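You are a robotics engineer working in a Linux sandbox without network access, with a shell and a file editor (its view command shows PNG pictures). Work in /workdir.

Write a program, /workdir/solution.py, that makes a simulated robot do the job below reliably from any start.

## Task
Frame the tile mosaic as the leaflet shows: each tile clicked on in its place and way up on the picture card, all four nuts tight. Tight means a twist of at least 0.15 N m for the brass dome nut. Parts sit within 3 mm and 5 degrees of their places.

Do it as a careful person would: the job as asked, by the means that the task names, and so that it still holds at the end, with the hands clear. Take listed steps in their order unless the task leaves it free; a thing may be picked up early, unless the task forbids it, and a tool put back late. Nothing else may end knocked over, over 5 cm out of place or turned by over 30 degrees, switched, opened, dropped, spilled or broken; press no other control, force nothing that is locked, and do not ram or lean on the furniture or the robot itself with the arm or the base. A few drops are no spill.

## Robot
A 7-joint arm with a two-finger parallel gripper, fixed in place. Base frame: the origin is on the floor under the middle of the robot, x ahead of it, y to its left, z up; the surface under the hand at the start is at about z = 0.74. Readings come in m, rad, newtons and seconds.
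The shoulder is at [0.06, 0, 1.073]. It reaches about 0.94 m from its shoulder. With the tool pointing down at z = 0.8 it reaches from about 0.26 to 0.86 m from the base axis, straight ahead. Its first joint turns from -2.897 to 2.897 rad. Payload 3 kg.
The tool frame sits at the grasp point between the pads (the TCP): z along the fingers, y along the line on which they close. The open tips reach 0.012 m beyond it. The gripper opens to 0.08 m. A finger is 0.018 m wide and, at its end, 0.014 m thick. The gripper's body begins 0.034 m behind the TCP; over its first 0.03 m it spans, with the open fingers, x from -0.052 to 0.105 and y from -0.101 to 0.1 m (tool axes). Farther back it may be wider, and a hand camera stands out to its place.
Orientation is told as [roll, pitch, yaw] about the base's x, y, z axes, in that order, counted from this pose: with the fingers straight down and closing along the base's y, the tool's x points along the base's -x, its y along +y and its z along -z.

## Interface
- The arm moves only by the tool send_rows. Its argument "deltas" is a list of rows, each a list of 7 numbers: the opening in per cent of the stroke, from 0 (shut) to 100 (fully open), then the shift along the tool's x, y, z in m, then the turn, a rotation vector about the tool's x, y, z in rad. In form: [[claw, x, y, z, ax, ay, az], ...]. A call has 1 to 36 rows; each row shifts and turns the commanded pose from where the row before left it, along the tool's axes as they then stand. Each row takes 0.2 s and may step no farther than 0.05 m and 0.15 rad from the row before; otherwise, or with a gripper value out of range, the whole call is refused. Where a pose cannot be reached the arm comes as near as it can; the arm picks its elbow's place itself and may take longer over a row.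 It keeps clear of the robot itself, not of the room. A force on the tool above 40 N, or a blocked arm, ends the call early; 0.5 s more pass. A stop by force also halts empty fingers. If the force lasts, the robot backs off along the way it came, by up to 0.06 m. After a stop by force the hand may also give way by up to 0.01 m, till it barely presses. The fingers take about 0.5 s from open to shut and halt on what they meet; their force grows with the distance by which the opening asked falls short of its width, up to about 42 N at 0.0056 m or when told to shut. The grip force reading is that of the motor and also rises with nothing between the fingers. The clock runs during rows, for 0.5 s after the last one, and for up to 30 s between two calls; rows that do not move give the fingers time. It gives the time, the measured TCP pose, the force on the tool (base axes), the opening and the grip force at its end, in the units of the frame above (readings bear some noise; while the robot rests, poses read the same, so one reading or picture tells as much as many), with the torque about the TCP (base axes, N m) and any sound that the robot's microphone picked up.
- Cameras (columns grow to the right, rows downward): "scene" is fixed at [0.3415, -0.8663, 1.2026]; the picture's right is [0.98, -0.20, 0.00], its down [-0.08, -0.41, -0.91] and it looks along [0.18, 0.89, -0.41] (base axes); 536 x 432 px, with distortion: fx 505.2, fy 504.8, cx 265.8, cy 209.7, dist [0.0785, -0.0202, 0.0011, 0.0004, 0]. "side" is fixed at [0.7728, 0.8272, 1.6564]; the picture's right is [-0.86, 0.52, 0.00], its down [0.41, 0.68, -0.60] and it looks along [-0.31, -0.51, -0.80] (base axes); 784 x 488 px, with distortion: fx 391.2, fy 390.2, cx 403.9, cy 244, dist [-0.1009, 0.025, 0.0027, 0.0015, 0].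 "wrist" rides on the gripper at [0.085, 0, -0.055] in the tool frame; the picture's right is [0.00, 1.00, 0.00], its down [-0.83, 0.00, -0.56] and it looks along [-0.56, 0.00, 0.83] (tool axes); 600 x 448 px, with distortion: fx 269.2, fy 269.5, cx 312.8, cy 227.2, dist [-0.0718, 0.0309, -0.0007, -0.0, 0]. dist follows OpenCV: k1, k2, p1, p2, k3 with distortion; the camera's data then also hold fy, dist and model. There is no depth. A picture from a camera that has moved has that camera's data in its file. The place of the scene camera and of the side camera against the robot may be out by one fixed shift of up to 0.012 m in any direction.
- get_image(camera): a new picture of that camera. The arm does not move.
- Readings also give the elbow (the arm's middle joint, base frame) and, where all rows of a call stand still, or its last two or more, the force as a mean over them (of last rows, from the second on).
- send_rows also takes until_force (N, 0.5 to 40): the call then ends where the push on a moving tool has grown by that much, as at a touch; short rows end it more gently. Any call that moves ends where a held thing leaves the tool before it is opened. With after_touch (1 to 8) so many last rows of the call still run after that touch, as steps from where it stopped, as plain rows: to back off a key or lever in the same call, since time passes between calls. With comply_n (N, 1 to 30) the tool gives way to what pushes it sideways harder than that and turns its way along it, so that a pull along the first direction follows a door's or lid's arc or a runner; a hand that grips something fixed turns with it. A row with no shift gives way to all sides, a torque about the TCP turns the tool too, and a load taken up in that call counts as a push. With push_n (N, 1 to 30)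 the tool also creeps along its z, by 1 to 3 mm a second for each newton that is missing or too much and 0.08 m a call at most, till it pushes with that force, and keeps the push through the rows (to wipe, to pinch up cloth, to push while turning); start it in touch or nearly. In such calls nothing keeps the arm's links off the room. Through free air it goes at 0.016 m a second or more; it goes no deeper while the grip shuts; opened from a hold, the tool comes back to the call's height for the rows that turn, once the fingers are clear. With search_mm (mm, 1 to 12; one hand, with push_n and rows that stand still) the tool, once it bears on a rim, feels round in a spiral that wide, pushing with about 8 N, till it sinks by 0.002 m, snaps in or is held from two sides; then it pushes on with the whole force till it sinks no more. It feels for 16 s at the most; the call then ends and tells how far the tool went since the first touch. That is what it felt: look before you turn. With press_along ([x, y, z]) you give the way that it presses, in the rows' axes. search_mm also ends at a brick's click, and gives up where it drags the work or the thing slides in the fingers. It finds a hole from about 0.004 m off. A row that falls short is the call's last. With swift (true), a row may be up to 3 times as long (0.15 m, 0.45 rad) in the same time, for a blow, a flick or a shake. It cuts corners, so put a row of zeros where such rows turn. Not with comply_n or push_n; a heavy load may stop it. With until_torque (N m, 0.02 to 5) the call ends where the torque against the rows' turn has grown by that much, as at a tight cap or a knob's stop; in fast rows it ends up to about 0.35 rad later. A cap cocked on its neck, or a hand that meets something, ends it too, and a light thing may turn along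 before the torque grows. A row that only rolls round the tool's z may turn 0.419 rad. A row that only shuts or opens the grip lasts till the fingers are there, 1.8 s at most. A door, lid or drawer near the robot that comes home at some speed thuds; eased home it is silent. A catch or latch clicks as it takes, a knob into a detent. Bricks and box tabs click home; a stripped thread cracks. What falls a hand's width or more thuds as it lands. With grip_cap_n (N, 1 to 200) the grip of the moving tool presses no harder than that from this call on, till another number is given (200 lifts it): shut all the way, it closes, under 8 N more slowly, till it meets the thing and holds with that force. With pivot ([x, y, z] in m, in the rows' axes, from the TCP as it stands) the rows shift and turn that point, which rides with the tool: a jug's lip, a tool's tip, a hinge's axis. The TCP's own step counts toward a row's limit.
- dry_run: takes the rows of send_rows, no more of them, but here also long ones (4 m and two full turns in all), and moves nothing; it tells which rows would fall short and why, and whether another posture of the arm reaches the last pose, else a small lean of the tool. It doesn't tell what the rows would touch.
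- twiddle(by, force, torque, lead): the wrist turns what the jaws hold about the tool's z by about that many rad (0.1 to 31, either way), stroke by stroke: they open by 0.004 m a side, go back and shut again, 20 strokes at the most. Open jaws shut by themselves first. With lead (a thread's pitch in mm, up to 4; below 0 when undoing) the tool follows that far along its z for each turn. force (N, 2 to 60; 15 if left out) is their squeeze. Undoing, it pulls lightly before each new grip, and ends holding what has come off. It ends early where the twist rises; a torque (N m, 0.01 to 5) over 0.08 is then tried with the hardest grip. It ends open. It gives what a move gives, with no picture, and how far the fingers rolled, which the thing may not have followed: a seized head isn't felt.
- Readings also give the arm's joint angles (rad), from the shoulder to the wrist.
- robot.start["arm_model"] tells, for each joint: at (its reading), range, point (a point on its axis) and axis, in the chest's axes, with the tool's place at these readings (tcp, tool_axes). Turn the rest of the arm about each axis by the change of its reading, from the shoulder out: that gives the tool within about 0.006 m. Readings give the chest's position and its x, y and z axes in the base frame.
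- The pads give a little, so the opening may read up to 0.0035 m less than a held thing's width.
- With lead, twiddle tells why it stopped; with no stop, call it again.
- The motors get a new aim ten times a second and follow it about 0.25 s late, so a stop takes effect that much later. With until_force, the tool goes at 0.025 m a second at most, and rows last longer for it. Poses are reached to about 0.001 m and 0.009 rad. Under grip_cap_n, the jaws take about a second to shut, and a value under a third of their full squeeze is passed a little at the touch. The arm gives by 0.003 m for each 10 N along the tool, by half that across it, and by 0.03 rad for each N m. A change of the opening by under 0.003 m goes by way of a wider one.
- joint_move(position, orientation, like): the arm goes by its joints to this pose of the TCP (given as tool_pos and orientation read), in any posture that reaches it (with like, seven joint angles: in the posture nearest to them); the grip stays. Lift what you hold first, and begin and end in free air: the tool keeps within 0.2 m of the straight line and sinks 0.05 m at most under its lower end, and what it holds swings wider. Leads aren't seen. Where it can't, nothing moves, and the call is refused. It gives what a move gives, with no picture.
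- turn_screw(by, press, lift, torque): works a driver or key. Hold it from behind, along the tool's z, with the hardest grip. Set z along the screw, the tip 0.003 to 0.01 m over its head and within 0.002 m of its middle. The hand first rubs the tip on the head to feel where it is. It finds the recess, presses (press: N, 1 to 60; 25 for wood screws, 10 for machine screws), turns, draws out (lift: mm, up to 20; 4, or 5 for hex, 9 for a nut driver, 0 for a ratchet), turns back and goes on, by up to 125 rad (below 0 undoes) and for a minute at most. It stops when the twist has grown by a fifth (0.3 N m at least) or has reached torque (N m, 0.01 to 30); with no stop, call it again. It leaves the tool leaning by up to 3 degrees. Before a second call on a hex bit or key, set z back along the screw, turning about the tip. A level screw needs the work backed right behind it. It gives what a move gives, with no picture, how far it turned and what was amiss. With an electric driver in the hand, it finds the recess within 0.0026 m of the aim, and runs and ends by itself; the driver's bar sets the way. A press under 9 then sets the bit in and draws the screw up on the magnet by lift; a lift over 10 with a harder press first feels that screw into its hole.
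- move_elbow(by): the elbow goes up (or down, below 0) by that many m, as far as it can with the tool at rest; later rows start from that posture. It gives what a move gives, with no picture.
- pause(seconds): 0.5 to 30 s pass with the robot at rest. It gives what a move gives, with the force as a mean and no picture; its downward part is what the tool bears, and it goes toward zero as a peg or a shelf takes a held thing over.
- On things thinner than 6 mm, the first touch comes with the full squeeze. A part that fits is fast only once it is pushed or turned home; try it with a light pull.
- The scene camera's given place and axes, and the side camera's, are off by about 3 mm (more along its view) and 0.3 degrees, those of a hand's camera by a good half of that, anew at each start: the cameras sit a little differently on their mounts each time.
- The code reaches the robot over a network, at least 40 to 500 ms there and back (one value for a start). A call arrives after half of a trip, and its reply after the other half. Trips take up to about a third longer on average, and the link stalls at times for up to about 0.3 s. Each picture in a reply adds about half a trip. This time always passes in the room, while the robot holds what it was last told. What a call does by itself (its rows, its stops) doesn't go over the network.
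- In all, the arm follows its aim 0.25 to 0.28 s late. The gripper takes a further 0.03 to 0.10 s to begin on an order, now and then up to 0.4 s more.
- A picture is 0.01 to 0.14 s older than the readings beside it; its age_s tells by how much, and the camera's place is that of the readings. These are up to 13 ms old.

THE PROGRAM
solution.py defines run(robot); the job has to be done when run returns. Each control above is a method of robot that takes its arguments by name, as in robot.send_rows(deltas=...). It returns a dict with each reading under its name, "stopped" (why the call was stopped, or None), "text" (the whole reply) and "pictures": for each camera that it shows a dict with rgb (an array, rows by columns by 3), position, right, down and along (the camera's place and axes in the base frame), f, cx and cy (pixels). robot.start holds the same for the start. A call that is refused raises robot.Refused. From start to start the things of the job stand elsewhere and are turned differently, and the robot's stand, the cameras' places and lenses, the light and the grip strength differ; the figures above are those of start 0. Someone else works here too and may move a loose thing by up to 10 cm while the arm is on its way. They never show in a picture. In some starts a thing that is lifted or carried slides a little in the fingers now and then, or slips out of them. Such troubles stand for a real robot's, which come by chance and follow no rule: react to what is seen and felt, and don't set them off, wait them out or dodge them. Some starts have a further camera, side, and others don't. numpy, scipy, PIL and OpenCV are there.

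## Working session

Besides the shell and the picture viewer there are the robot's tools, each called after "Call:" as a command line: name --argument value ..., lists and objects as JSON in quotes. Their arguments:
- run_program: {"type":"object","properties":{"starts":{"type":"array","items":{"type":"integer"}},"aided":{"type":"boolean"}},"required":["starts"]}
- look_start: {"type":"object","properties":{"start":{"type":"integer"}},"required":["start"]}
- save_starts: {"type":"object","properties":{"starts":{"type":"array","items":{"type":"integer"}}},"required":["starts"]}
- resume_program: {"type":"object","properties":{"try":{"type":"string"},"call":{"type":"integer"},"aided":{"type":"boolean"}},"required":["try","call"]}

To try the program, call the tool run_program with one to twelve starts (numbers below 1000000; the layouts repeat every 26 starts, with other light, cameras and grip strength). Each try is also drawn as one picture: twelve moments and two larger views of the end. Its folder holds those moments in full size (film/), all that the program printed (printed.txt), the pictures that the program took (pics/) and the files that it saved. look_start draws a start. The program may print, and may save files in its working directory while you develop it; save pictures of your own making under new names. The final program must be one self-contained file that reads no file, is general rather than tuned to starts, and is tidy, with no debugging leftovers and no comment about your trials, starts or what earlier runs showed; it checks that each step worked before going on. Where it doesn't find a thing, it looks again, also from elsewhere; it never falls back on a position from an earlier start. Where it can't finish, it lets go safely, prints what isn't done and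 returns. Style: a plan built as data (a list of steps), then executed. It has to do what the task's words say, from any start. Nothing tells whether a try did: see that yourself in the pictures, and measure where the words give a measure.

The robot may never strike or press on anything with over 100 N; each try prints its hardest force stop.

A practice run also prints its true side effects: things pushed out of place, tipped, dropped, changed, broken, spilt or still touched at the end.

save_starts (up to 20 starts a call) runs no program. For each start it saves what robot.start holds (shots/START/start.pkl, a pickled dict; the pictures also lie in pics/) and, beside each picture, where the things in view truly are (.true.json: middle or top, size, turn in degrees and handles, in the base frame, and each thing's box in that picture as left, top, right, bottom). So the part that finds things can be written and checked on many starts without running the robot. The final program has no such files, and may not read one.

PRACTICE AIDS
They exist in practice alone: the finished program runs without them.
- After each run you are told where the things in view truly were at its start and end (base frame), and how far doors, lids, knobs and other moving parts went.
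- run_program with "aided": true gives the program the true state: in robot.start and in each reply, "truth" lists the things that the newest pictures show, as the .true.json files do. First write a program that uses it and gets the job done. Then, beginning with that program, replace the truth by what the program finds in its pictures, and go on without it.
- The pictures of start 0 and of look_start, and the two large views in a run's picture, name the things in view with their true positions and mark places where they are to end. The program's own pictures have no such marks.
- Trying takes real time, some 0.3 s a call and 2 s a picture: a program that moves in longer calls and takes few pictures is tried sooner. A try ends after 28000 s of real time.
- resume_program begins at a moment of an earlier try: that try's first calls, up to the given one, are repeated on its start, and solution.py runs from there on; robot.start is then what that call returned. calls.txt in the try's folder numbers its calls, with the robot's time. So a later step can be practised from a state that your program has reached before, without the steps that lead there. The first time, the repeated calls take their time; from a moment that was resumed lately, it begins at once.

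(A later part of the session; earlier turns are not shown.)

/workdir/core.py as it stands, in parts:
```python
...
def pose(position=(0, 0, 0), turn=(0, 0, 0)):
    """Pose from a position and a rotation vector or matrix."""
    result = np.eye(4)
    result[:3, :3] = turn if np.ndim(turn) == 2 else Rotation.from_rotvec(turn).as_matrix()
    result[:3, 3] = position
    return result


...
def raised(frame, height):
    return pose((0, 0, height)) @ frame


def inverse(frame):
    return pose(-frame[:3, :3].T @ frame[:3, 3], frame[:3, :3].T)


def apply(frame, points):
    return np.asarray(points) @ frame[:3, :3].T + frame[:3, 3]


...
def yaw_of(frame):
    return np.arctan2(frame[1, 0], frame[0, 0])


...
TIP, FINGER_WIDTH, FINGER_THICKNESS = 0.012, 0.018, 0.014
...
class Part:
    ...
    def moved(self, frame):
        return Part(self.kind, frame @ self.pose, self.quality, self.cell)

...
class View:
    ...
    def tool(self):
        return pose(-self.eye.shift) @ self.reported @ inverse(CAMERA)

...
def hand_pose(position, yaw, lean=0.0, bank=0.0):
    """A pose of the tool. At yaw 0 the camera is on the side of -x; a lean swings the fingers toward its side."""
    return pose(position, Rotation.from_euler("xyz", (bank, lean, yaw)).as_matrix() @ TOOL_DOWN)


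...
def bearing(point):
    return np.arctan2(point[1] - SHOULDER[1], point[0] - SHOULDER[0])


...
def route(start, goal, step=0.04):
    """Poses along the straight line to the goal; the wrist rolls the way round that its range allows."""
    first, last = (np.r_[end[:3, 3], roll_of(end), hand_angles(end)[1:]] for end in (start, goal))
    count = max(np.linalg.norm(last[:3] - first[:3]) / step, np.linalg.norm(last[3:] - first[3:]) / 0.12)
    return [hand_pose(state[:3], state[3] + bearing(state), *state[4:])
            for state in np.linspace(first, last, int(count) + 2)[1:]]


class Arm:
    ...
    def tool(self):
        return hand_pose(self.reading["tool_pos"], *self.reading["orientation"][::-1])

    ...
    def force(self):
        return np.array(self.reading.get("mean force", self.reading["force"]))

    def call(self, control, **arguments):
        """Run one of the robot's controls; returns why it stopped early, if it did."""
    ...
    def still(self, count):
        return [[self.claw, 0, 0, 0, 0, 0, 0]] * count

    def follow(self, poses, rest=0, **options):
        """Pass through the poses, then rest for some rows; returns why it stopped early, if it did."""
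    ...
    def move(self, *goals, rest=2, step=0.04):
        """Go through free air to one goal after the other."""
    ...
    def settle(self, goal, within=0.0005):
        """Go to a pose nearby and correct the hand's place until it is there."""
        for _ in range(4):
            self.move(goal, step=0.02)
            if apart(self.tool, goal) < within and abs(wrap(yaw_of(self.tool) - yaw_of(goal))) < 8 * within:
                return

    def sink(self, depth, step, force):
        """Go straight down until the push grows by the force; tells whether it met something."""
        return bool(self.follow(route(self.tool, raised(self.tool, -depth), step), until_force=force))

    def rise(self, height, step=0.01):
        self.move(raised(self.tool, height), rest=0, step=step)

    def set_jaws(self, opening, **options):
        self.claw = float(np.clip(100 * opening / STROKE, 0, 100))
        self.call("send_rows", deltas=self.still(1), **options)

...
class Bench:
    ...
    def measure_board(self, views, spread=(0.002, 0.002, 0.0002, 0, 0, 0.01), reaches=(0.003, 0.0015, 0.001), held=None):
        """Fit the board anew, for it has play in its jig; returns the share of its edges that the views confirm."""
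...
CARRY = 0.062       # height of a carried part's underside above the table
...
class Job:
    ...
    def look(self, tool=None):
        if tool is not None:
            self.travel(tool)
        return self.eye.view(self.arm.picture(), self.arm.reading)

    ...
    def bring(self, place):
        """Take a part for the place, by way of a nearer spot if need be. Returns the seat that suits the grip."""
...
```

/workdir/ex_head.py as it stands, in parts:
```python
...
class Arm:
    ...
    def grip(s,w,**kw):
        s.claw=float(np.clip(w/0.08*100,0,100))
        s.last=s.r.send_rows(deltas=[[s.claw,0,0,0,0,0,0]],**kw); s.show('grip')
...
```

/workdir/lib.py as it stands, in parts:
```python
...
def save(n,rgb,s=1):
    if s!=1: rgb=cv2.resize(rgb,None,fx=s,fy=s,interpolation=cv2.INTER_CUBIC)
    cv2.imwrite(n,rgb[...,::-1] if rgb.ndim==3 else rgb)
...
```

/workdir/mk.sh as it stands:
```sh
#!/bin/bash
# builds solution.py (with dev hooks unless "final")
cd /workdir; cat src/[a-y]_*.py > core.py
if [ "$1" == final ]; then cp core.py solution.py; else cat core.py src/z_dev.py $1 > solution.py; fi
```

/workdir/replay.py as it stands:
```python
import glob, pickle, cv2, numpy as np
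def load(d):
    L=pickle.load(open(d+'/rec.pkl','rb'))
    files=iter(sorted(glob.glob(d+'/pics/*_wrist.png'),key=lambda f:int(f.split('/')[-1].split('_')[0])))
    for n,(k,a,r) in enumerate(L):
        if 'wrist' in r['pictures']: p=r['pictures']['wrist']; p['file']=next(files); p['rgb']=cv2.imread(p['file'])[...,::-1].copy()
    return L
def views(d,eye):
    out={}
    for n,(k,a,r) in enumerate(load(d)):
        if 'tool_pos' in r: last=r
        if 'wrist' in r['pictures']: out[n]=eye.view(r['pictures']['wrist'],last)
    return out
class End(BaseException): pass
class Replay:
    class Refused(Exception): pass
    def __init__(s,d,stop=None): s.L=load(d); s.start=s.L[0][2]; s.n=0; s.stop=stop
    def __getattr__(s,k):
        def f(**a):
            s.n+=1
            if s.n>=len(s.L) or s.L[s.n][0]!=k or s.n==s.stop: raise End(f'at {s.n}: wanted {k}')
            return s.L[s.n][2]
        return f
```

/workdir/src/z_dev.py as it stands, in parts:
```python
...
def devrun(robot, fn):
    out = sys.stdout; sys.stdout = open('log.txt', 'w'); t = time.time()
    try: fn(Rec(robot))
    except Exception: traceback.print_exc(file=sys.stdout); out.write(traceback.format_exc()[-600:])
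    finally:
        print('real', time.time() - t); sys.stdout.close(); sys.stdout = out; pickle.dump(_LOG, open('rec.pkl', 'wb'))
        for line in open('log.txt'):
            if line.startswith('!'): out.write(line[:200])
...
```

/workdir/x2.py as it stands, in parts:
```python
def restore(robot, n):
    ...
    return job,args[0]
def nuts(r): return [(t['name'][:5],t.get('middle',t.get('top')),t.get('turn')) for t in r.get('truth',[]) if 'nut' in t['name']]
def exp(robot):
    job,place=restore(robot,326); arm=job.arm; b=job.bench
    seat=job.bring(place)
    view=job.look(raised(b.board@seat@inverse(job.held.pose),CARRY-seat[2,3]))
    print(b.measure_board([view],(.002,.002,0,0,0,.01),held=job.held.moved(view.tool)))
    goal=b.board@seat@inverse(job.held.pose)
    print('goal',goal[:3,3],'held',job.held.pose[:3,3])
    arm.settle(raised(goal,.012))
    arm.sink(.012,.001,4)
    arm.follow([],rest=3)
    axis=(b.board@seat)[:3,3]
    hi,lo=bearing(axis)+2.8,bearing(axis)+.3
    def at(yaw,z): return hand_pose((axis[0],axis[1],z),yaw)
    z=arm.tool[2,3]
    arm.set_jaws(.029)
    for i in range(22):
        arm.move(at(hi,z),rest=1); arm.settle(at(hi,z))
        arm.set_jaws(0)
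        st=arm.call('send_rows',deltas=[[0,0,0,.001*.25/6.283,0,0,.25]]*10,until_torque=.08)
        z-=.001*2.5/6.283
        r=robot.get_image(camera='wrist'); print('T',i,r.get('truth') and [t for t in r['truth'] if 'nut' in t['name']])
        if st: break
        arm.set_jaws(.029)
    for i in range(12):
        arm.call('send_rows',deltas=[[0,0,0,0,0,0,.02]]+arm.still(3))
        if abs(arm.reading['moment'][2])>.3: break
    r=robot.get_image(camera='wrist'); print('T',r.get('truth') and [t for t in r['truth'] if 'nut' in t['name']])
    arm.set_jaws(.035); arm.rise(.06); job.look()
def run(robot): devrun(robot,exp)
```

Call:
resume_program --try "runs/011_start26" --call 326 --aided true

```text
start 26: the program ran to its end; ended at 1082 s after 155 calls; force stops 1, the hardest at 40 N; side effects: none; picture: runs/012_start26/film.png
truly, at the start (base frame, m): long frame rail middle [0.423, 0.177, 0.75], turned -90.0 degrees; short frame rail middle [0.634, 0.407, 0.75], turned -6.0 degrees; long frame rail middle [0.472, 0.103, 0.75], turned -88.0 degrees; short frame rail middle [0.676, -0.102, 0.75], turned -8.0 degrees; brass dome nut middle [0.394, 0.599, 0.747], turned -141.0 degrees; brass dome nut middle [0.412, 0.55, 0.747], turned 152.0 degrees; brass dome nut middle [0.424, -0.22, 0.747], turned 51.0 degrees; brass dome nut middle [0.522, -0.273, 0.747], turned -130.0 degrees; red poured tile middle [0.601, -0.4, 0.746], turned 86.0 degrees; orange poured tile middle [0.638, 0.499, 0.746], turned 60.0 degrees; yellow poured tile middle [0.629, -0.263, 0.746], turned -139.0 degrees; green poured tile middle [0.485, 0.423, 0.746], turned 4.0 degrees; teal poured tile middle [0.624, 0.662, 0.746], turned 58.0 degrees; purple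 poured tile middle [0.492, -0.154, 0.746], turned -62.0 degrees; pink poured tile middle [0.517, 0.626, 0.746], turned -124.0 degrees; white poured tile middle [0.432, -0.35, 0.746], turned -155.0 degrees
truly, at the end (base frame, m): long frame rail middle [0.54, 0.148, 0.762], turned -90.0 degrees; short frame rail middle [0.626, 0.332, 0.763], turned 0.0 degrees; long frame rail middle [0.711, 0.148, 0.762], turned -90.0 degrees; short frame rail middle [0.626, -0.036, 0.762], turned 0.0 degrees; brass dome nut middle [0.394, 0.599, 0.747], turned -141.0 degrees; brass dome nut middle [0.541, 0.333, 0.779], turned 97.0 degrees; brass dome nut middle [0.424, -0.22, 0.747], turned 51.0 degrees; brass dome nut middle [0.522, -0.273, 0.747], turned -130.0 degrees; red poured tile middle [0.659, 0.28, 0.764], turned -90.0 degrees; orange poured tile middle [0.659, 0.215, 0.764], turned -90.0 degrees; yellow poured tile middle [0.659, 0.149, 0.764], turned -90.0 degrees; green poured tile middle [0.658, 0.083, 0.764], turned -90.0 degrees; teal poured tile middle [0.658, 0.017, 0.764], turned -90.0 degrees; purple poured tile middle [0.593, 0.281, 0.764], turned -90.0 degrees; pink poured tile middle [0.593, 0.215, 0.764], turned -90.0 degrees; white poured tile middle [0.593, 0.149, 0.764], turned -90.0 degrees
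```

```bash
cd /workdir; python3 - <<'E'
import re
L=open('runs/012_start26/log.txt').read().split('\n')
for l in L:
    if l.startswith('T'):
        m=re.findall(r"'middle': (\[[^\]]*\]).*?'turn[a-z_]*': ([-\d.]+)",l); print(l[:5],[x for x in m if '0.33' in x[0]] or l[:400])
    elif 'until_torque' in l or not l.startswith('  [') : print(re.sub(r'sum=\[.*?\]','',l)[:230])
E
tail -22 runs/012_start26/log.txt | cut -c1-220; sed -n 8,24p runs/012_start26/log.txt | cut -c1-220
```

```text
grasp the bottom left nut True 0.01 [0.4128 0.5492 0.7545] [-1.9214  0.      0.    ] 0.039999999999999994
0.7748091603053435
goal [0.5402 0.3323 0.7855] held [0.0002 0.0001 0.014 ]
  [21] send until_torque=0.08 n=10 claw=0.0  | t 798.5 [0.5403, 0.333, 0.7907] [0.004, 0.002, 0.909] F [-0.3, -0.3, -2.2] M [-0.01, -0.03, -0.04] w 0.0204  
T 0 [ T 0 [{'name': 'brass dome nut', 'centre': [0.394, 0.599, 0.747], 'size': [0.022, 0.022, 0.015], 'yaw': -141.0, 'tilt': 0, 'foot_top_z': [0.74, 0.755]}, {'name': 'brass dome nut', 'centre': [0.54, 0.333, 0.785], 'size': [0.022, 0.022, 0.015], 'yaw': -17.0, 'tilt': 0, 'foot_top_z': [0.778, 0.793]}, {'name': 'brass dome nut', 'centre': [0.424, -0.22, 0.747], 'size': [0.022, 0.022, 0.015], 'yaw': 51.0
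  [29] send until_torque=0.08 n=10 claw=0.0  | t 817.1 [0.5404, 0.3327, 0.7909] [0.003, 0.003, 0.904] F [0.4, 0.2, -2.8] M [0.03, 0.01, -0.02] w 0.0213  
T 1 [ T 1 [{'name': 'brass dome nut', 'centre': [0.394, 0.599, 0.747], 'size': [0.022, 0.022, 0.015], 'yaw': -141.0, 'tilt': 0, 'foot_top_z': [0.74, 0.755]}, {'name': 'brass dome nut', 'centre': [0.541, 0.333, 0.785], 'size': [0.022, 0.022, 0.015], 'yaw': -160.0, 'tilt': 0, 'foot_top_z': [0.777, 0.792]}, {'name': 'brass dome nut', 'centre': [0.424, -0.22, 0.747], 'size': [0.022, 0.022, 0.015], 'yaw': 51
  [35] send until_torque=0.08 n=10 claw=0.0  | t 831.6 [0.539, 0.3329, 0.7906] [0.002, -0.002, 0.897] F [1.0, 1.6, 0.6] M [-0.01, 0.02, -0.03] w 0.0209  
T 2 [ T 2 [{'name': 'brass dome nut', 'centre': [0.394, 0.599, 0.747], 'size': [0.022, 0.022, 0.015], 'yaw': -141.0, 'tilt': 0, 'foot_top_z': [0.74, 0.755]}, {'name': 'brass dome nut', 'centre': [0.539, 0.332, 0.784], 'size': [0.022, 0.022, 0.015], 'yaw': 56.0, 'tilt': 0, 'foot_top_z': [0.777, 0.792]}, {'name': 'brass dome nut', 'centre': [0.424, -0.22, 0.747], 'size': [0.022, 0.022, 0.015], 'yaw': 51.0
  [44] send until_torque=0.08 n=10 claw=0.0  | t 850.3 [0.54, 0.3326, 0.7904] [0.005, -0.002, 0.897] F [-0.3, -1.1, 0.2] M [-0.03, -0.01, -0.01] w 0.0206  
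T 3 [ T 3 [{'name': 'brass dome nut', 'centre': [0.394, 0.599, 0.747], 'size': [0.022, 0.022, 0.015], 'yaw': -141.0, 'tilt': 0, 'foot_top_z': [0.74, 0.755]}, {'name': 'brass dome nut', 'centre': [0.541, 0.334, 0.784], 'size': [0.022, 0.022, 0.015], 'yaw': -87.0, 'tilt': 0, 'foot_top_z': [0.776, 0.791]}, {'name': 'brass dome nut', 'centre': [0.424, -0.22, 0.747], 'size': [0.022, 0.022, 0.015], 'yaw': 51.
  [50] send until_torque=0.08 n=10 claw=0.0  | t 863.9 [0.5415, 0.3335, 0.7897] [0.0, -0.002, 0.901] F [1.9, 3.8, 1.0] M [0.02, -0.02, -0.05] w 0.021  
T 4 [ T 4 [{'name': 'brass dome nut', 'centre': [0.394, 0.599, 0.747], 'size': [0.022, 0.022, 0.015], 'yaw': -141.0, 'tilt': 0, 'foot_top_z': [0.74, 0.755]}, {'name': 'brass dome nut', 'centre': [0.541, 0.333, 0.783], 'size': [0.022, 0.022, 0.015], 'yaw': 129.0, 'tilt': 0, 'foot_top_z': [0.776, 0.791]}, {'name': 'brass dome nut', 'centre': [0.424, -0.22, 0.747], 'size': [0.022, 0.022, 0.015], 'yaw': 51.
  [59] send until_torque=0.08 n=10 claw=0.0  | t 882.4 [0.5413, 0.3333, 0.7899] [0.001, -0.002, 0.897] F [1.1, 2.8, -0.9] M [0.11, -0.06, 0.01] w 0.0208  
T 5 [ T 5 [{'name': 'brass dome nut', 'centre': [0.394, 0.599, 0.747], 'size': [0.022, 0.022, 0.015], 'yaw': -141.0, 'tilt': 0, 'foot_top_z': [0.74, 0.755]}, {'name': 'brass dome nut', 'centre': [0.541, 0.333, 0.783], 'size': [0.022, 0.022, 0.015], 'yaw': -15.0, 'tilt': 0, 'foot_top_z': [0.776, 0.791]}, {'name': 'brass dome nut', 'centre': [0.424, -0.22, 0.747], 'size': [0.022, 0.022, 0.015], 'yaw': 51.
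  [65] send until_torque=0.08 n=10 claw=0.0  | t 896.1 [0.5406, 0.3329, 0.7886] [-0.002, 0.0, 0.901] F [0.5, -0.3, 0.5] M [-0.01, -0.02, -0.02] w 0.0211  
T 6 [ T 6 [{'name': 'brass dome nut', 'centre': [0.394, 0.599, 0.747], 'size': [0.022, 0.022, 0.015], 'yaw': -141.0, 'tilt': 0, 'foot_top_z': [0.74, 0.755]}, {'name': 'brass dome nut', 'centre': [0.54, 0.333, 0.783], 'size': [0.022, 0.022, 0.015], 'yaw': -158.0, 'tilt': 0, 'foot_top_z': [0.775, 0.79]}, {'name': 'brass dome nut', 'centre': [0.424, -0.22, 0.747], 'size': [0.022, 0.022, 0.015], 'yaw': 51.0
  [74] send until_torque=0.08 n=10 claw=0.0  | t 914.8 [0.5408, 0.3328, 0.7891] [-0.003, -0.003, 0.901] F [-0.2, -0.6, -0.1] M [-0.03, 0.01, -0.02] w 0.0207  
T 7 [ T 7 [{'name': 'brass dome nut', 'centre': [0.394, 0.599, 0.747], 'size': [0.022, 0.022, 0.015], 'yaw': -141.0, 'tilt': 0, 'foot_top_z': [0.74, 0.755]}, {'name': 'brass dome nut', 'centre': [0.541, 0.333, 0.782], 'size': [0.022, 0.022, 0.015], 'yaw': 59.0, 'tilt': 0, 'foot_top_z': [0.775, 0.79]}, {'name': 'brass dome nut', 'centre': [0.424, -0.22, 0.747], 'size': [0.022, 0.022, 0.015], 'yaw': 51.0,
  [83] send until_torque=0.08 n=10 claw=0.0  | t 933.6 [0.5409, 0.3333, 0.7877] [0.002, -0.003, 0.905] F [0.7, 3.9, 0.1] M [-0.02, -0.01, -0.02] w 0.0205  
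T 8 [ T 8 [{'name': 'brass dome nut', 'centre': [0.394, 0.599, 0.747], 'size': [0.022, 0.022, 0.015], 'yaw': -141.0, 'tilt': 0, 'foot_top_z': [0.74, 0.755]}, {'name': 'brass dome nut', 'centre': [0.54, 0.333, 0.782], 'size': [0.022, 0.022, 0.015], 'yaw': -85.0, 'tilt': 0, 'foot_top_z': [0.774, 0.789]}, {'name': 'brass dome nut', 'centre': [0.424, -0.22, 0.747], 'size': [0.022, 0.022, 0.015], 'yaw': 51.0
  [89] send until_torque=0.08 n=10 claw=0.0  | t 947.4 [0.5404, 0.3327, 0.7876] [0.0, -0.002, 0.899] F [-0.3, 5.5, -1.6] M [-0.02, 0.02, -0.02] w 0.0205  
T 9 [ T 9 [{'name': 'brass dome nut', 'centre': [0.394, 0.599, 0.747], 'size': [0.022, 0.022, 0.015], 'yaw': -141.0, 'tilt': 0, 'foot_top_z': [0.74, 0.755]}, {'name': 'brass dome nut', 'centre': [0.541, 0.333, 0.781], 'size': [0.022, 0.022, 0.015], 'yaw': 130.0, 'tilt': 0, 'foot_top_z': [0.774, 0.789]}, {'name': 'brass dome nut', 'centre': [0.424, -0.22, 0.747], 'size': [0.022, 0.022, 0.015], 'yaw': 51.
  [98] send until_torque=0.08 n=10 claw=0.0  | t 966.4 [0.5403, 0.333, 0.787] [-0.002, 0.0, 0.902] F [-2.2, 3.2, 0.2] M [0.18, 0.12, -0.03] w 0.0208  
T 10  T 10 [{'name': 'brass dome nut', 'centre': [0.394, 0.599, 0.747], 'size': [0.022, 0.022, 0.015], 'yaw': -141.0, 'tilt': 0, 'foot_top_z': [0.74, 0.755]}, {'name': 'brass dome nut', 'centre': [0.54, 0.333, 0.781], 'size': [0.022, 0.022, 0.015], 'yaw': -13.0, 'tilt': 0, 'foot_top_z': [0.774, 0.789]}, {'name': 'brass dome nut', 'centre': [0.424, -0.22, 0.747], 'size': [0.022, 0.022, 0.015], 'yaw': 51.
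  [105] send until_torque=0.08 n=10 claw=0.0  | t 981.9 [0.5408, 0.333, 0.7865] [-0.002, -0.002, 0.905] F [1.3, 1.4, 1.0] M [0.03, -0.04, -0.01] w 0.021  
T 11  T 11 [{'name': 'brass dome nut', 'centre': [0.394, 0.599, 0.747], 'size': [0.022, 0.022, 0.015], 'yaw': -141.0, 'tilt': 0, 'foot_top_z': [0.74, 0.755]}, {'name': 'brass dome nut', 'centre': [0.54, 0.333, 0.781], 'size': [0.022, 0.022, 0.015], 'yaw': -157.0, 'tilt': 0, 'foot_top_z': [0.773, 0.788]}, {'name': 'brass dome nut', 'centre': [0.424, -0.22, 0.747], 'size': [0.022, 0.022, 0.015], 'yaw': 51
  [114] send until_torque=0.08 n=10 claw=0.0  | t 1000.6 [0.5407, 0.333, 0.7864] [-0.004, -0.005, 0.904] F [-0.7, 0.1, 0.0] M [0.03, 0.02, -0.02] w 0.0207  
T 12  T 12 [{'name': 'brass dome nut', 'centre': [0.394, 0.599, 0.747], 'size': [0.022, 0.022, 0.015], 'yaw': -141.0, 'tilt': 0, 'foot_top_z': [0.74, 0.755]}, {'name': 'brass dome nut', 'centre': [0.541, 0.333, 0.78], 'size': [0.022, 0.022, 0.015], 'yaw': 61.0, 'tilt': 0, 'foot_top_z': [0.773, 0.788]}, {'name': 'brass dome nut', 'centre': [0.424, -0.22, 0.747], 'size': [0.022, 0.022, 0.015], 'yaw': 51.0
  [123] send until_torque=0.08 n=10 claw=0.0  | t 1020.3 [0.5391, 0.3327, 0.786] [0.0, -0.002, 0.904] F [-0.1, 0.6, -1.7] M [-0.02, -0.03, 0.01] w 0.0204  
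T 13  T 13 [{'name': 'brass dome nut', 'centre': [0.394, 0.599, 0.747], 'size': [0.022, 0.022, 0.015], 'yaw': -141.0, 'tilt': 0, 'foot_top_z': [0.74, 0.755]}, {'name': 'brass dome nut', 'centre': [0.539, 0.332, 0.78], 'size': [0.022, 0.022, 0.015], 'yaw': -83.0, 'tilt': 0, 'foot_top_z': [0.772, 0.787]}, {'name': 'brass dome nut', 'centre': [0.424, -0.22, 0.747], 'size': [0.022, 0.022, 0.015], 'yaw': 51.
  [132] send until_torque=0.08 n=10 claw=0.0  | t 1039.8 [0.5401, 0.3325, 0.7855] [0.0, 0.0, 0.906] F [-2.8, -2.3, 3.7] M [-0.03, 0.0, 0.04] w 0.0205  
T 14  T 14 [{'name': 'brass dome nut', 'centre': [0.394, 0.599, 0.747], 'size': [0.022, 0.022, 0.015], 'yaw': -141.0, 'tilt': 0, 'foot_top_z': [0.74, 0.755]}, {'name': 'brass dome nut', 'centre': [0.541, 0.334, 0.779], 'size': [0.022, 0.022, 0.015], 'yaw': 133.0, 'tilt': 0, 'foot_top_z': [0.772, 0.787]}, {'name': 'brass dome nut', 'centre': [0.424, -0.22, 0.747], 'size': [0.022, 0.022, 0.015], 'yaw': 51
  [138] send until_torque=0.08 n=10 claw=0.0  | t 1052.4 [0.5398, 0.333, 0.7847] [0.0, 0.002, 3.021] F [-0.3, -0.5, 1.1] M [0.01, -0.01, 0.02] w 0.021 stopped in row 3: the torque grew by the amount asked; the commanded pose is no
T 15  T 15 [{'name': 'brass dome nut', 'centre': [0.394, 0.599, 0.747], 'size': [0.022, 0.022, 0.015], 'yaw': -141.0, 'tilt': 0, 'foot_top_z': [0.74, 0.755]}, {'name': 'brass dome nut', 'centre': [0.541, 0.333, 0.779], 'size': [0.022, 0.022, 0.015], 'yaw': 109.0, 'tilt': 0, 'foot_top_z': [0.772, 0.787]}, {'name': 'brass dome nut', 'centre': [0.424, -0.22, 0.747], 'size': [0.022, 0.022, 0.015], 'yaw': 51
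T [{' T [{'name': 'brass dome nut', 'centre': [0.394, 0.599, 0.747], 'size': [0.022, 0.022, 0.015], 'yaw': -141.0, 'tilt': 0, 'foot_top_z': [0.74, 0.755]}, {'name': 'brass dome nut', 'centre': [0.541, 0.333, 0.779], 'size': [0.022, 0.022, 0.015], 'yaw': 97.0, 'tilt': 0, 'foot_top_z': [0.772, 0.787]}, {'name': 'brass dome nut', 'centre': [0.424, -0.22, 0.747], 'size': [0.022, 0.022, 0.015], 'yaw': 51.0, 
real 253.3940234184265

  [137] send n=1 claw=0.0 sum=[0. 0. 0.] | t 1050.8 [0.5399, 0.3326, 0.7846] [0.0, 0.002, -2.876] F [-0.46, 1.23, 0.16] M [0.01, 0.01, -0.02] w 0.021  
  [138] send until_torque=0.08 n=10 claw=0.0 sum=[0.  0.  0.4] | t 1052.4 [0.5398, 0.333, 0.7847] [0.0, 0.002, 3.021] F [-0.3, -0.5, 1.1] M [0.01, -0.01, 0.02] w 0.021 stopped in row 3: the torque grew by the amount aske
  [139] get_image
T 15 [{'name': 'brass dome nut', 'centre': [0.394, 0.599, 0.747], 'size': [0.022, 0.022, 0.015], 'yaw': -141.0, 'tilt': 0, 'foot_top_z': [0.74, 0.755]}, {'name': 'brass dome nut', 'centre': [0.541, 0.333, 0.779], 'size':
  [140] send n=4 claw=0.0 sum=[0. 0. 0.] | t 1055.0 [0.5397, 0.3329, 0.7847] [0.0, 0.002, 3.006] F [-0.28, -0.06, 0.87] M [-0.11, 0.03, -0.08] w 0.021  
  [141] send n=4 claw=0.0 sum=[0. 0. 0.] | t 1056.8 [0.5397, 0.333, 0.7847] [0.0, 0.004, 2.981] F [0.29, -0.38, 0.81] M [-0.05, -0.01, 0.08] w 0.021  
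  [142] send n=4 claw=0.0 sum=[0. 0. 0.] | t 1058.6 [0.5396, 0.3329, 0.7847] [0.0, 0.004, 2.965] F [0.06, 0.0, 0.62] M [-0.15, -0.04, 0.01] w 0.021  
  [143] send n=4 claw=0.0 sum=[0. 0. 0.] | t 1060.4 [0.5396, 0.3329, 0.7847] [0.0, 0.003, 2.943] F [0.0, -0.46, 0.44] M [-0.22, -0.02, 0.09] w 0.021  
  [144] send n=4 claw=0.0 sum=[0. 0. 0.] | t 1062.3 [0.5395, 0.3329, 0.7847] [0.0, 0.003, 2.923] F [-0.03, -0.25, 0.86] M [-0.11, -0.04, 0.09] w 0.021  
  [145] send n=4 claw=0.0 sum=[0. 0. 0.] | t 1064.1 [0.5394, 0.3329, 0.7847] [0.0, 0.002, 2.902] F [-0.06, -0.29, 0.88] M [-0.19, 0.01, -0.01] w 0.021  
  [146] send n=4 claw=0.0 sum=[0. 0. 0.] | t 1065.9 [0.5394, 0.3329, 0.7846] [0.0, 0.003, 2.883] F [-0.24, 0.19, 0.6] M [0.19, -0.02, 0.06] w 0.021  
  [147] send n=4 claw=0.0 sum=[0. 0. 0.] | t 1067.8 [0.5394, 0.333, 0.7846] [0.0, 0.002, 2.862] F [0.13, 0.3, 0.64] M [0.24, -0.08, 0.11] w 0.021  
  [148] send n=4 claw=0.0 sum=[0. 0. 0.] | t 1069.6 [0.5394, 0.333, 0.7846] [0.0, 0.002, 2.845] F [0.02, -0.16, 0.49] M [-0.19, 0.09, 0.13] w 0.021  
  [149] send n=4 claw=0.0 sum=[0. 0. 0.] | t 1071.4 [0.5397, 0.333, 0.7845] [0.0, 0.002, 2.822] F [-1.58, 1.4, 0.46] M [-0.17, 0.03, 0.07] w 0.021  
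  [150] send n=4 claw=0.0 sum=[0. 0. 0.] | t 1073.3 [0.5398, 0.3331, 0.7845] [-0.002, 0.002, 2.805] F [-0.4, 0.75, 0.51] M [-0.02, -0.06, 0.09] w 0.0213  
  [151] send n=4 claw=0.0 sum=[0. 0. 0.] | t 1076.0 [0.5396, 0.3331, 0.7845] [-0.002, 0.002, 2.786] F [0.38, 0.06, -0.37] M [-0.08, 0.07, 0.12] w 0.0213  
  [152] get_image
T [{'name': 'brass dome nut', 'centre': [0.394, 0.599, 0.747], 'size': [0.022, 0.022, 0.015], 'yaw': -141.0, 'tilt': 0, 'foot_top_z': [0.74, 0.755]}, {'name': 'brass dome nut', 'centre': [0.541, 0.333, 0.779], 'size': [0
  [153] send n=1 claw=35.0 sum=[0. 0. 0.] | t 1079.0 [0.54, 0.3333, 0.7851] [0.0, 0.002, 2.784] F [-0.08, 0.17, -1.12] M [-0.02, 0.0, 0.02] w 0.035  
  [154] send n=6 claw=35.0 sum=[  0.1   0.  -60. ] | t 1081.3 [0.5402, 0.332, 0.8448] [0.0, 0.002, 2.784] F [0.6, -1.2, 0.1] M [-0.02, 0.02, -0.01] w 0.035  
  [155] get_image
real 253.3940234184265
  [7] send n=6 claw=0.0 sum=[  0.1  -0.3 -62. ] | t 771.3 [0.4117, 0.5497, 0.815] [-0.007, -0.003, -1.918] F [0.0, -0.4, 0.0] M [0.02, -0.03, -0.01] w 0.0209  
  [8] send n=10 claw=0.0 sum=[-130.8  214.1   -1.7] | t 774.3 [0.5381, 0.3306, 0.8166] [-0.002, 0.0, -2.262] F [0.41, -0.22, -0.18] M [0.02, 0.0, 0.0] w 0.0209  
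  [9] get_image
0.7748091603053435
goal [0.5402 0.3323 0.7855] held [0.0002 0.0001 0.014 ]
  [10] send n=3 claw=0.0 sum=[ 2.6  0.6 19.1] | t 776.7 [0.5405, 0.3331, 0.7962] [-0.004, 0.007, -2.262] F [-0.06, 0.24, -0.46] M [0.02, -0.03, -0.03] w 0.0209  
  [11] send n=3 claw=0.0 sum=[-0.8  0.3 -1.3] | t 778.4 [0.5412, 0.3327, 0.7983] [-0.004, -0.002, -2.27] F [-0.14, 0.09, -0.38] M [-0.02, 0.0, -0.01] w 0.0209  
  [12] send n=3 claw=0.0 sum=[-0.9 -0.5  0.8] | t 780.0 [0.5404, 0.3319, 0.798] [-0.003, 0.007, -2.262] F [-0.18, 0.05, -0.34] M [-0.01, 0.02, 0.02] w 0.0209  
  [13] send until_force=4 n=13 claw=0.0 sum=[-0.1  0.  12. ] | t 782.8 [0.5405, 0.3325, 0.7915] [-0.003, 0.007, -2.262] F [-1.6, 0.1, 0.2] M [-0.05, 0.0, 0.03] w 0.0209 stopped in row 9: the force on the tool changed by 
  [14] send n=3 claw=0.0 sum=[0. 0. 0.] | t 784.4 [0.5405, 0.3325, 0.7915] [-0.003, 0.007, -2.262] F [-1.88, -0.46, -0.52] M [-0.05, -0.02, 0.01] w 0.0209  
  [15] send n=1 claw=29.0 sum=[0. 0. 0.] | t 785.9 [0.5409, 0.3326, 0.7917] [-0.003, 0.007, -2.262] F [-0.61, -0.1, -0.16] M [0.01, -0.03, -0.02] w 0.0289  
  [16] send n=7 claw=29.0 sum=[-0.5 -0.2  0.2] | t 788.3 [0.5397, 0.3318, 0.7913] [-0.004, -0.001, -2.882] F [-0.4, 0.0, -0.5] M [0.01, -0.03, 0.0] w 0.0289  
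  [17] send n=3 claw=29.0 sum=[ 0.8 -0.4 -0.2] | t 790.0 [0.541, 0.3323, 0.7913] [-0.004, -0.002, -2.871] F [-0.09, -0.33, -0.2] M [0.02, -0.01, -0.02] w 0.0289  
  [18] send n=3 claw=29.0 sum=[-0.6 -0.3 -0.2] | t 791.6 [0.5401, 0.3319, 0.7923] [0.004, 0.003, -2.88] F [-0.13, 0.17, 0.2] M [-0.02, 0.02, -0.01] w 0.0289  
  [19] send n=3 claw=29.0 sum=[ 0.4 -0.5  0.8] | t 793.2 [0.5406, 0.3327, 0.791] [-0.003, -0.004, -2.88] F [-0.15, 0.09, -0.31] M [0.02, -0.03, 0.01] w 0.0289  
  [20] send n=1 claw=0.0 sum=[0. 0. 0.] | t 794.7 [0.5405, 0.3329, 0.791] [-0.003, -0.004, -2.88] F [0.01, 0.15, 0.1] M [-0.05, -0.01, 0.03] w 0.0204  
  [21] send until_torque=0.08 n=10 claw=0.0 sum=[0.  0.  0.4] | t 798.5 [0.5403, 0.333, 0.7907] [0.004, 0.002, 0.909] F [-0.3, -0.3, -2.2] M [-0.01, -0.03, -0.04] w 0.0204  
```

```bash
cd /workdir && python3 - <<'E'
import pickle
L=pickle.load(open('runs/011_start26/rec.pkl','rb'))
last=None
for n,(k,a,r) in enumerate(L):
    s=r.get('stops so far')
    if s is not None and s!=last: print(n,s,(r.get('stopped') or '')[:300]); last=s
print(L[94][2]['text'])
E
awk '/grasp the top rail/{c++} /grasp the bottom left nut/{exit} c==1' runs/011_start26/log.txt | sed 's/stopped in row/STOP/; s/the force on the tool changed by as much as was asked; the commanded.*//' | cut -c1-215 | grep -A7 '^board' 
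```

```text
261 1, the hardest at 40 N stopped in row 1: the force on the tool passed its limit at 40 N (the readings are from after the stop); the commanded pose is now the measured one
t: 226.7
tool_pos: [0.6197, 0.6556, 0.7633]
orientation: [-0.005, 0.581, -2.131]
force: [-0.5, -1.1, 0.4]
moment: [-0.01, 0.01, -0.05]
width: 0.0681
grip_force: 0.0
joint angles: [0.569, 1.417, 0.522, 0.885, -0.691, 0.387, -3.056]
elbow: [0.3102, 0.2093, 1.0518]
joints allow a turn about the tool's z of: [5.76, -0.698]
chest position: [0.0, 0.0, 1.073]
chest axes: [[1.0, 0.0, 0.0], [0.0, 1.0, 0.0], [0.0, 0.0, 1.0]]
stopped in row 8: the force on the tool changed by as much as was asked; the commanded pose now lies on the row's line, as far along as the tool got
board 0.86 [-0.2347 -0.4657  0.3431] -0.3282419950712703
  [249] send n=3 claw=0.0 sum=[ 1.1  0.9 18.2] | t 578.0 [0.7098, 0.1487, 0.8058] [0.002, 0.0, 1.569] F [0.25, 0.12, -1.09] M [0.01, 0.03, -0.01] w 0.0213  
  [250] send until_force=6 n=36 claw=0.0 sum=[ 0.  -0.1 35.5] | t 586.2 [0.7106, 0.1475, 0.7728] [0.002, 0.002, 1.569] F [-0.8, -0.2, 0.3] M [-0.05, 0.03, -0.03] w 0.0213 STOP 36: 
left [ 0.5836 -1.5855 -0.4788]
  [251] send n=3 claw=0.0 sum=[0. 0. 0.] | t 587.9 [0.7106, 0.1475, 0.7728] [0.002, 0.002, 1.569] F [-0.62, 0.24, 0.3] M [-0.07, 0.02, -0.05] w 0.0213  
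  [252] send n=1 claw=24.7 sum=[0. 0. 0.] | t 589.3 [0.7106, 0.1474, 0.7726] [0.004, -0.002, 1.569] F [1.14, -0.23, -0.2] M [0.03, 0.01, -0.02] w 0.0244  {'heard': 'pop'}
  [253] send n=12 claw=24.7 sum=[ -0.1   0.3 -75. ] | t 592.7 [0.7107, 0.1474, 0.848] [0.003, -0.002, 1.567] F [0.04, -0.42, 0.0] M [0.0, 0.01, 0.0] w 0.0244  
  [254] get_image
--
board 0.84 [ 0.8146 -1.0103  0.668 ] -0.2074978054113473
  [265] send n=3 claw=0.0 sum=[ 0.6  1.3 16.8] | t 617.2 [0.5388, 0.1497, 0.805] [-0.005, -0.007, 1.576] F [0.01, -0.06, -1.37] M [-0.01, 0.01, -0.02] w 0.0214  
  [266] send n=3 claw=0.0 sum=[ 0.3 -0.6 -0.4] | t 618.9 [0.5388, 0.15, 0.8058] [0.0, 0.0, 1.567] F [0.17, 0.01, -1.47] M [0.02, 0.02, -0.02] w 0.0214  
  [267] send n=3 claw=0.0 sum=[ 0.6 -0.6  0.4] | t 620.5 [0.5398, 0.1492, 0.8049] [0.002, -0.007, 1.567] F [-0.14, -0.37, -0.71] M [-0.01, -0.03, 0.04] w 0.0214  
  [268] send until_force=6 n=35 claw=0.0 sum=[ 0.2 -0.1 34.5] | t 628.5 [0.5391, 0.1484, 0.7723] [0.0, -0.002, 1.569] F [-0.6, 1.2, 3.2] M [-0.36, -0.02, -0.02] w 0.0214  
left [-0.2645 -0.9737 -1.1285]
  [269] send n=3 claw=0.0 sum=[0. 0. 0.] | t 630.1 [0.5391, 0.1484, 0.7723] [0.0, -0.002, 1.567] F [-0.58, 0.19, 2.64] M [-0.32, -0.01, -0.1] w 0.0214  
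  [270] send n=1 claw=0.0 sum=[-0.   0.1 -0.8] | t 631.4 [0.5391, 0.1484, 0.7723] [0.0, -0.002, 1.567] F [-0.1, 0.4, 2.7] M [-0.39, -0.03, -0.04] w 0.0214  
--
board 0.91 [ 1.1041 -0.3983  0.4227] -2.3218882964327525
  [288] send n=4 claw=0.0 sum=[ 1.8  1.9 29.9] | t 666.1 [0.6253, 0.3323, 0.7934] [0.0, 0.007, 3.14] F [0.22, -0.25, -0.71] M [0.03, -0.01, 0.01] w 0.0213  
  [289] send n=3 claw=0.0 sum=[-0.7 -0.5 -1. ] | t 667.7 [0.6246, 0.3331, 0.7943] [0.005, 0.014, 3.14] F [-0.17, -0.01, -0.47] M [0.01, 0.01, 0.0] w 0.0213  
  [290] send until_force=6 n=25 claw=0.0 sum=[-0.3 -0.1 24.9] | t 672.6 [0.6252, 0.3329, 0.7792] [0.005, 0.014, 3.138] F [-0.5, 0.1, -0.4] M [0.01, -0.01, 0.01] w 0.0213 STOP 19: 
left [0.5692 0.0559 6.8082]
  [291] send n=3 claw=0.0 sum=[0. 0. 0.] | t 674.2 [0.6252, 0.3327, 0.7794] [0.007, 0.014, 3.138] F [-0.55, 0.1, -0.54] M [-0.02, -0.03, 0.01] w 0.0213  
  [292] send until_force=6 n=11 claw=0.0 sum=[-0.1 -0.1 10. ] | t 677.4 [0.6251, 0.3327, 0.7727] [0.004, 0.005, 3.137] F [1.1, 0.6, 3.4] M [0.05, 0.28, -0.08] w 0.0213  
left [ 0.4692 -0.1441  0.3082]
--
board 0.9 [ 0.8146 -0.254   0.4283] 1.3595505640148913
  [315] send n=4 claw=0.0 sum=[ 1.8 -1.2 28.4] | t 728.6 [0.6273, -0.0338, 0.7951] [0.009, 0.004, 3.135] F [0.36, -0.03, -1.05] M [0.0, 0.0, 0.02] w 0.0213  
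  [316] send n=3 claw=0.0 sum=[-0.9  1.   0.4] | t 730.2 [0.6276, -0.0355, 0.7941] [-0.004, 0.0, -3.14] F [0.19, 0.02, -0.94] M [0.03, 0.02, -0.04] w 0.0213  
  [317] send n=3 claw=0.0 sum=[-1.2 -0.7 -0.6] | t 731.8 [0.6257, -0.0346, 0.795] [0.004, -0.004, 3.134] F [0.04, -0.4, -0.33] M [-0.02, 0.0, -0.01] w 0.0213  
  [318] send n=3 claw=0.0 sum=[0.7 0.2 0.3] | t 733.4 [0.6267, -0.0348, 0.7948] [0.009, 0.003, -3.14] F [-0.17, -0.03, -0.45] M [0.01, -0.02, -0.01] w 0.0213  
  [319] send until_force=6 n=26 claw=0.0 sum=[-0.1 -0.2 25.1] | t 736.1 [0.6273, -0.0348, 0.7899] [0.0, 0.007, -3.136] F [-1.3, -1.2, 0.4] M [-0.01, -0.03, 0.0] w 0.0213 STOP 8: 
left [ 0.8612  0.0192 17.2305]
  [320] send n=3 claw=0.0 sum=[0. 0. 0.] | t 737.9 [0.6273, -0.0349, 0.7901] [0.0, 0.007, -3.136] F [-1.45, -0.05, -0.64] M [-0.03, 0.06, 0.07] w 0.0213  
```

```bash
cd /workdir && grep '^  \[\(25[5-9]\|26[0-4]\|32[0-5]\|27[0-5]\)\]' runs/011_start26/log.txt | cut -c1-260; python3 - <<'E'
from replay import *
import lib
L=load('runs/011_start26')
ims=[L[n][2]['pictures']['wrist']['rgb'] for n in (256,258,264,254) if L[n][2]['pictures']]
print(len(ims))
lib.save('v/a.png',np.vstack([np.hstack(ims[:2]),np.hstack(ims[2:4])]))
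E
```

```text
  [255] send n=18 claw=80.0 sum=[139.6 179.2 -46.8] | t 598.3 [0.4671, 0.1769, 0.9313] [0.002, 0.396, 0.004] F [-0.34, -0.01, 0.1] M [0.03, -0.03, 0.01] w 0.0797  
  [256] get_image
  [257] send n=17 claw=80.0 sum=[  8.2  26.5 100.6] | t 603.5 [0.4226, 0.1759, 0.8352] [0.005, 0.007, 1.574] F [0.01, 0.09, -0.18] M [0.01, -0.02, -0.01] w 0.0797  
  [258] get_image
  [259] send n=5 claw=40.0 sum=[-1.8 -0.2 50.7] | t 606.3 [0.4234, 0.1773, 0.7841] [0.0, 0.0, 1.574] F [0.22, -0.03, -0.02] M [0.0, 0.0, 0.0] w 0.0395  
  [260] send until_force=6 n=8 claw=40.0 sum=[ 0.   0.  23.6] | t 608.9 [0.4229, 0.178, 0.7603] [0.0, 0.0, 1.576] F [-0.6, -0.8, 0.2] M [-0.01, 0.02, 0.01] w 0.0395  
  [261] send n=1 claw=0.0 sum=[0. 0. 0.] | t 610.2 [0.4228, 0.1778, 0.7604] [0.0, 0.0, 1.574] F [-0.59, 0.02, 1.38] M [0.25, 0.01, 0.01] w 0.0214 stopped in row 1: the force on the tool passed its limit at 40 N (the readings are from af 
  [262] send n=6 claw=0.0 sum=[  0.   0. -62.] | t 612.5 [0.4226, 0.1778, 0.8223] [0.002, 0.0, 1.574] F [-0.4, -0.7, -1.0] M [0.02, 0.0, -0.02] w 0.0214  
  [263] send n=6 claw=0.0 sum=[  27.5 -116.3   -0.5] | t 614.7 [0.5407, 0.15, 0.8222] [0.002, 0.0, 1.567] F [0.64, 0.1, -1.18] M [-0.02, 0.01, 0.0] w 0.0214  
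  [264] get_image
  [270] send n=1 claw=0.0 sum=[-0.   0.1 -0.8] | t 631.4 [0.5391, 0.1484, 0.7723] [0.0, -0.002, 1.567] F [-0.1, 0.4, 2.7] M [-0.39, -0.03, -0.04] w 0.0214  
  [271] send n=3 claw=0.0 sum=[0. 0. 0.] | t 633.0 [0.5391, 0.1484, 0.7723] [0.0, -0.002, 1.567] F [-0.48, 0.16, 2.65] M [-0.31, -0.02, -0.13] w 0.0214  
  [272] send n=1 claw=0.0 sum=[-0.   0.1 -0.8] | t 634.2 [0.539, 0.1483, 0.7723] [0.002, -0.004, 1.569] F [0.4, 1.7, -1.4] M [0.38, 0.0, 0.26] w 0.0217  
  [273] send n=3 claw=0.0 sum=[0. 0. 0.] | t 635.9 [0.5391, 0.1483, 0.7723] [0.002, -0.005, 1.567] F [-0.23, 0.25, 0.07] M [-0.29, -0.04, 0.06] w 0.0217  
  [274] send n=1 claw=25.1 sum=[0. 0. 0.] | t 637.7 [0.5381, 0.149, 0.7723] [0.002, -0.005, 1.567] F [-0.22, -0.21, 0.09] M [0.01, 0.02, -0.02] w 0.0258  {'heard': 'snap'}
  [275] send n=12 claw=25.1 sum=[ -0.4   0.1 -75. ] | t 641.1 [0.5377, 0.147, 0.8478] [0.002, -0.005, 1.567] F [0.0, -0.15, 0.23] M [0.01, 0.03, -0.03] w 0.0258  
  [320] send n=3 claw=0.0 sum=[0. 0. 0.] | t 737.9 [0.6273, -0.0349, 0.7901] [0.0, 0.007, -3.136] F [-1.45, -0.05, -0.64] M [-0.03, 0.06, 0.07] w 0.0213  
  [321] send until_force=6 n=21 claw=0.0 sum=[-0.1  0.  20.4] | t 741.5 [0.627, -0.035, 0.7824] [0.002, -0.005, -3.142] F [0.8, -0.1, 0.3] M [-0.01, -0.04, -0.02] w 0.0213 stopped in row 13: the force on the tool changed by as much as was asked; the commanded 
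  [322] send push_n=6 search_mm=4 n=3 claw=0.0 sum=[0. 0. 0.] | t 747.4 [0.6271, -0.0356, 0.7724] [0.005, 0.002, -3.142] F [-1.31, 0.18, 4.36] M [-0.02, 0.03, 0.0] w 0.0213 stopped in row 3: it sank and bears again, or is held from two sides; the commanded pos
  [323] send n=3 claw=0.0 sum=[0. 0. 0.] | t 749.1 [0.6272, -0.0357, 0.7725] [0.005, 0.002, -3.142] F [-0.38, 0.18, 0.34] M [0.0, -0.03, -0.04] w 0.0213  
  [324] send n=1 claw=24.7 sum=[0. 0. 0.] | t 750.8 [0.6272, -0.0357, 0.7724] [0.005, 0.002, -3.142] F [-0.21, -0.07, -0.17] M [0.0, 0.02, -0.01] w 0.0252  
  [325] send n=12 claw=24.7 sum=[  0.1   0.4 -75. ] | t 754.3 [0.6265, -0.0347, 0.8482] [0.005, 0.002, -3.142] F [-0.06, 0.13, 0.06] M [-0.02, 0.0, -0.01] w 0.0252  
4
```

View /workdir/v/a.png

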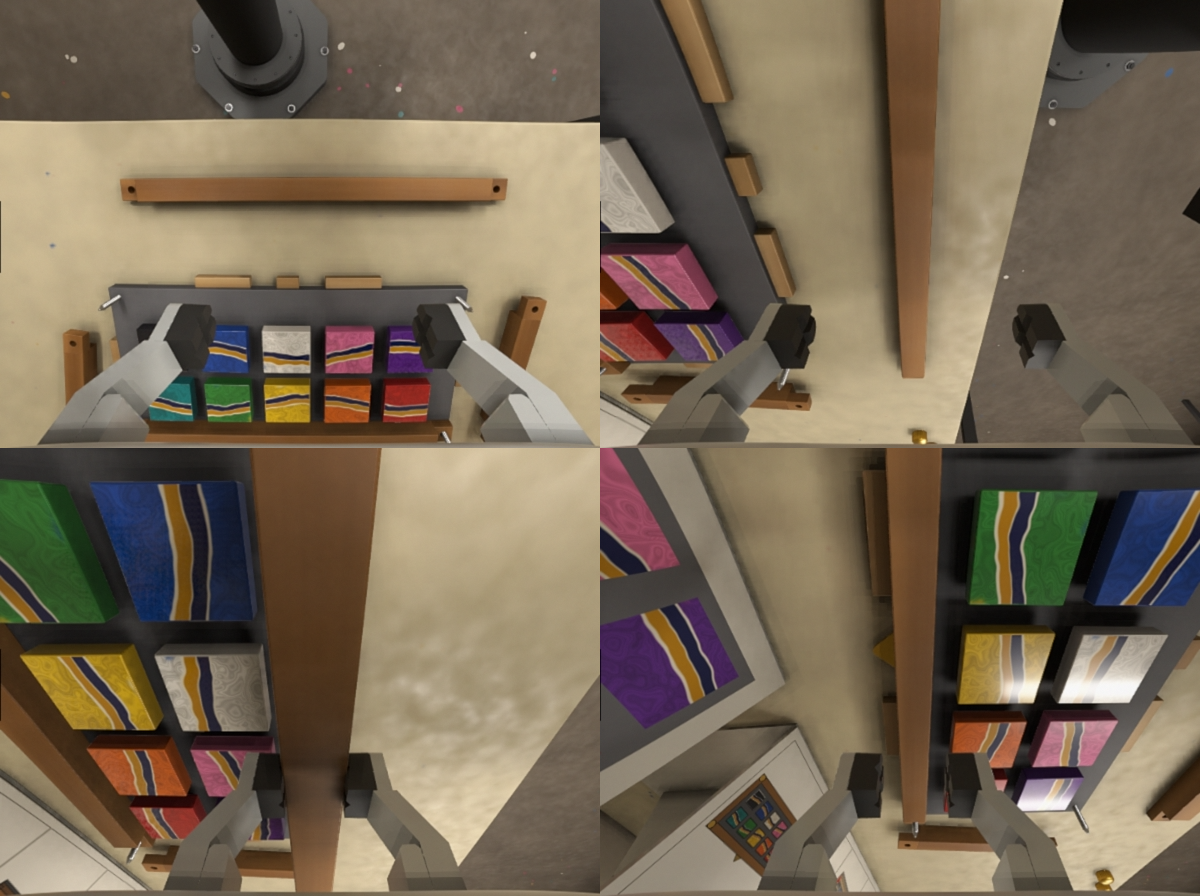

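```bash
cd /workdir
python3 - <<'E'
s=open('/workdir/x2.py').read()
s=s[:s.index('def nuts')]
s+='''
def exp(robot):
    job,place=restore(robot,326); arm=job.arm; b=job.bench
    yaw=yaw_of(b.frame)+np.pi
    def at(y,h): return hand_pose(apply(b.frame,(-.06,y,h+TIP)),yaw)
    def where(tag): print('P',tag,apply(inverse(b.frame),arm.tool[:3,3])*1e3,arm.force@b.frame[:3,:3],arm.width,arm.reading['grip_force'])
    arm.claw=0
    arm.move(at(-.128,.08)); arm.move(at(-.128,.02),step=.01)
    for h in (.009,.007,.005,.003,.0015):
        arm.settle(at(-.127,h)); arm.follow(route(arm.tool,at(-.118,h),.0005),until_force=3); arm.follow([],rest=3); where('stop')
        arm.follow([pose(b.frame[:3,1]*.001)@arm.tool],rest=4); where('push')
    y=apply(inverse(b.frame),arm.tool[:3,3])[1]
    for cap in (200,2):
        arm.settle(at(y-.003,.003)); arm.set_jaws(0,grip_cap_n=cap); arm.settle(at(y-.001,.003),.0003); where('before')
        arm.set_jaws(.006); where(f'open {cap}'); arm.follow([],rest=4); where('rest'); arm.set_jaws(0)
    arm.settle(at(y-.004,.003)); arm.set_jaws(0,grip_cap_n=200); arm.rise(.08)
    seat=job.bring(place)
    view=job.look(raised(b.board@seat@inverse(job.held.pose),CARRY-seat[2,3]))
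    print(b.measure_board([view],(.002,.002,0,0,0,.01),held=job.held.moved(view.tool)))
    goal=b.board@seat@inverse(job.held.pose)
    arm.settle(raised(goal,.012))
    arm.sink(.012,.001,4)
    axis=(b.board@seat)[:3,3]
    hi=bearing(axis)+3.3
    def at(yaw,z): return hand_pose((axis[0],axis[1],z),yaw)
    z=arm.tool[2,3]
    arm.set_jaws(.029)
    for i in range(12):
        arm.settle(at(hi,z),.001)
        arm.set_jaws(0,grip_cap_n=25)
        st=arm.call('send_rows',deltas=[[0,0,0,.001*.3/6.283,0,0,.3]]*(16 if i<7 else 13),until_torque=.1)
        z-=.001*4.8/6.283
        if st or i==7: break
        arm.set_jaws(.029)
    arm.set_jaws(.029); arm.settle(at(hi,arm.tool[2,3]),.001); arm.set_jaws(0,grip_cap_n=200)
    for i in range(40):
        arm.call('send_rows',deltas=[[0,0,0,0,0,0,.05]]*2+arm.still(1))
        M=[arm.reading['moment'][2]]
        for _ in range(2): arm.call('send_rows',deltas=arm.still(1)); M.append(arm.reading['moment'][2])
        r=robot.get_image(camera='wrist')
        print('T',i,arm.reading['orientation'][2],M,[t['yaw'] for t in r['truth'] if 'nut' in t['name'] and t['centre'][2]>.76],arm.sounds)
        if 'crack' in arm.sounds: break
    arm.set_jaws(.035); arm.rise(.06); job.look()
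def run(robot): devrun(robot,exp)
'''
open('/workdir/x3.py','w').write(s)
E
./mk.sh x3.py
```

```text
(no output)
```

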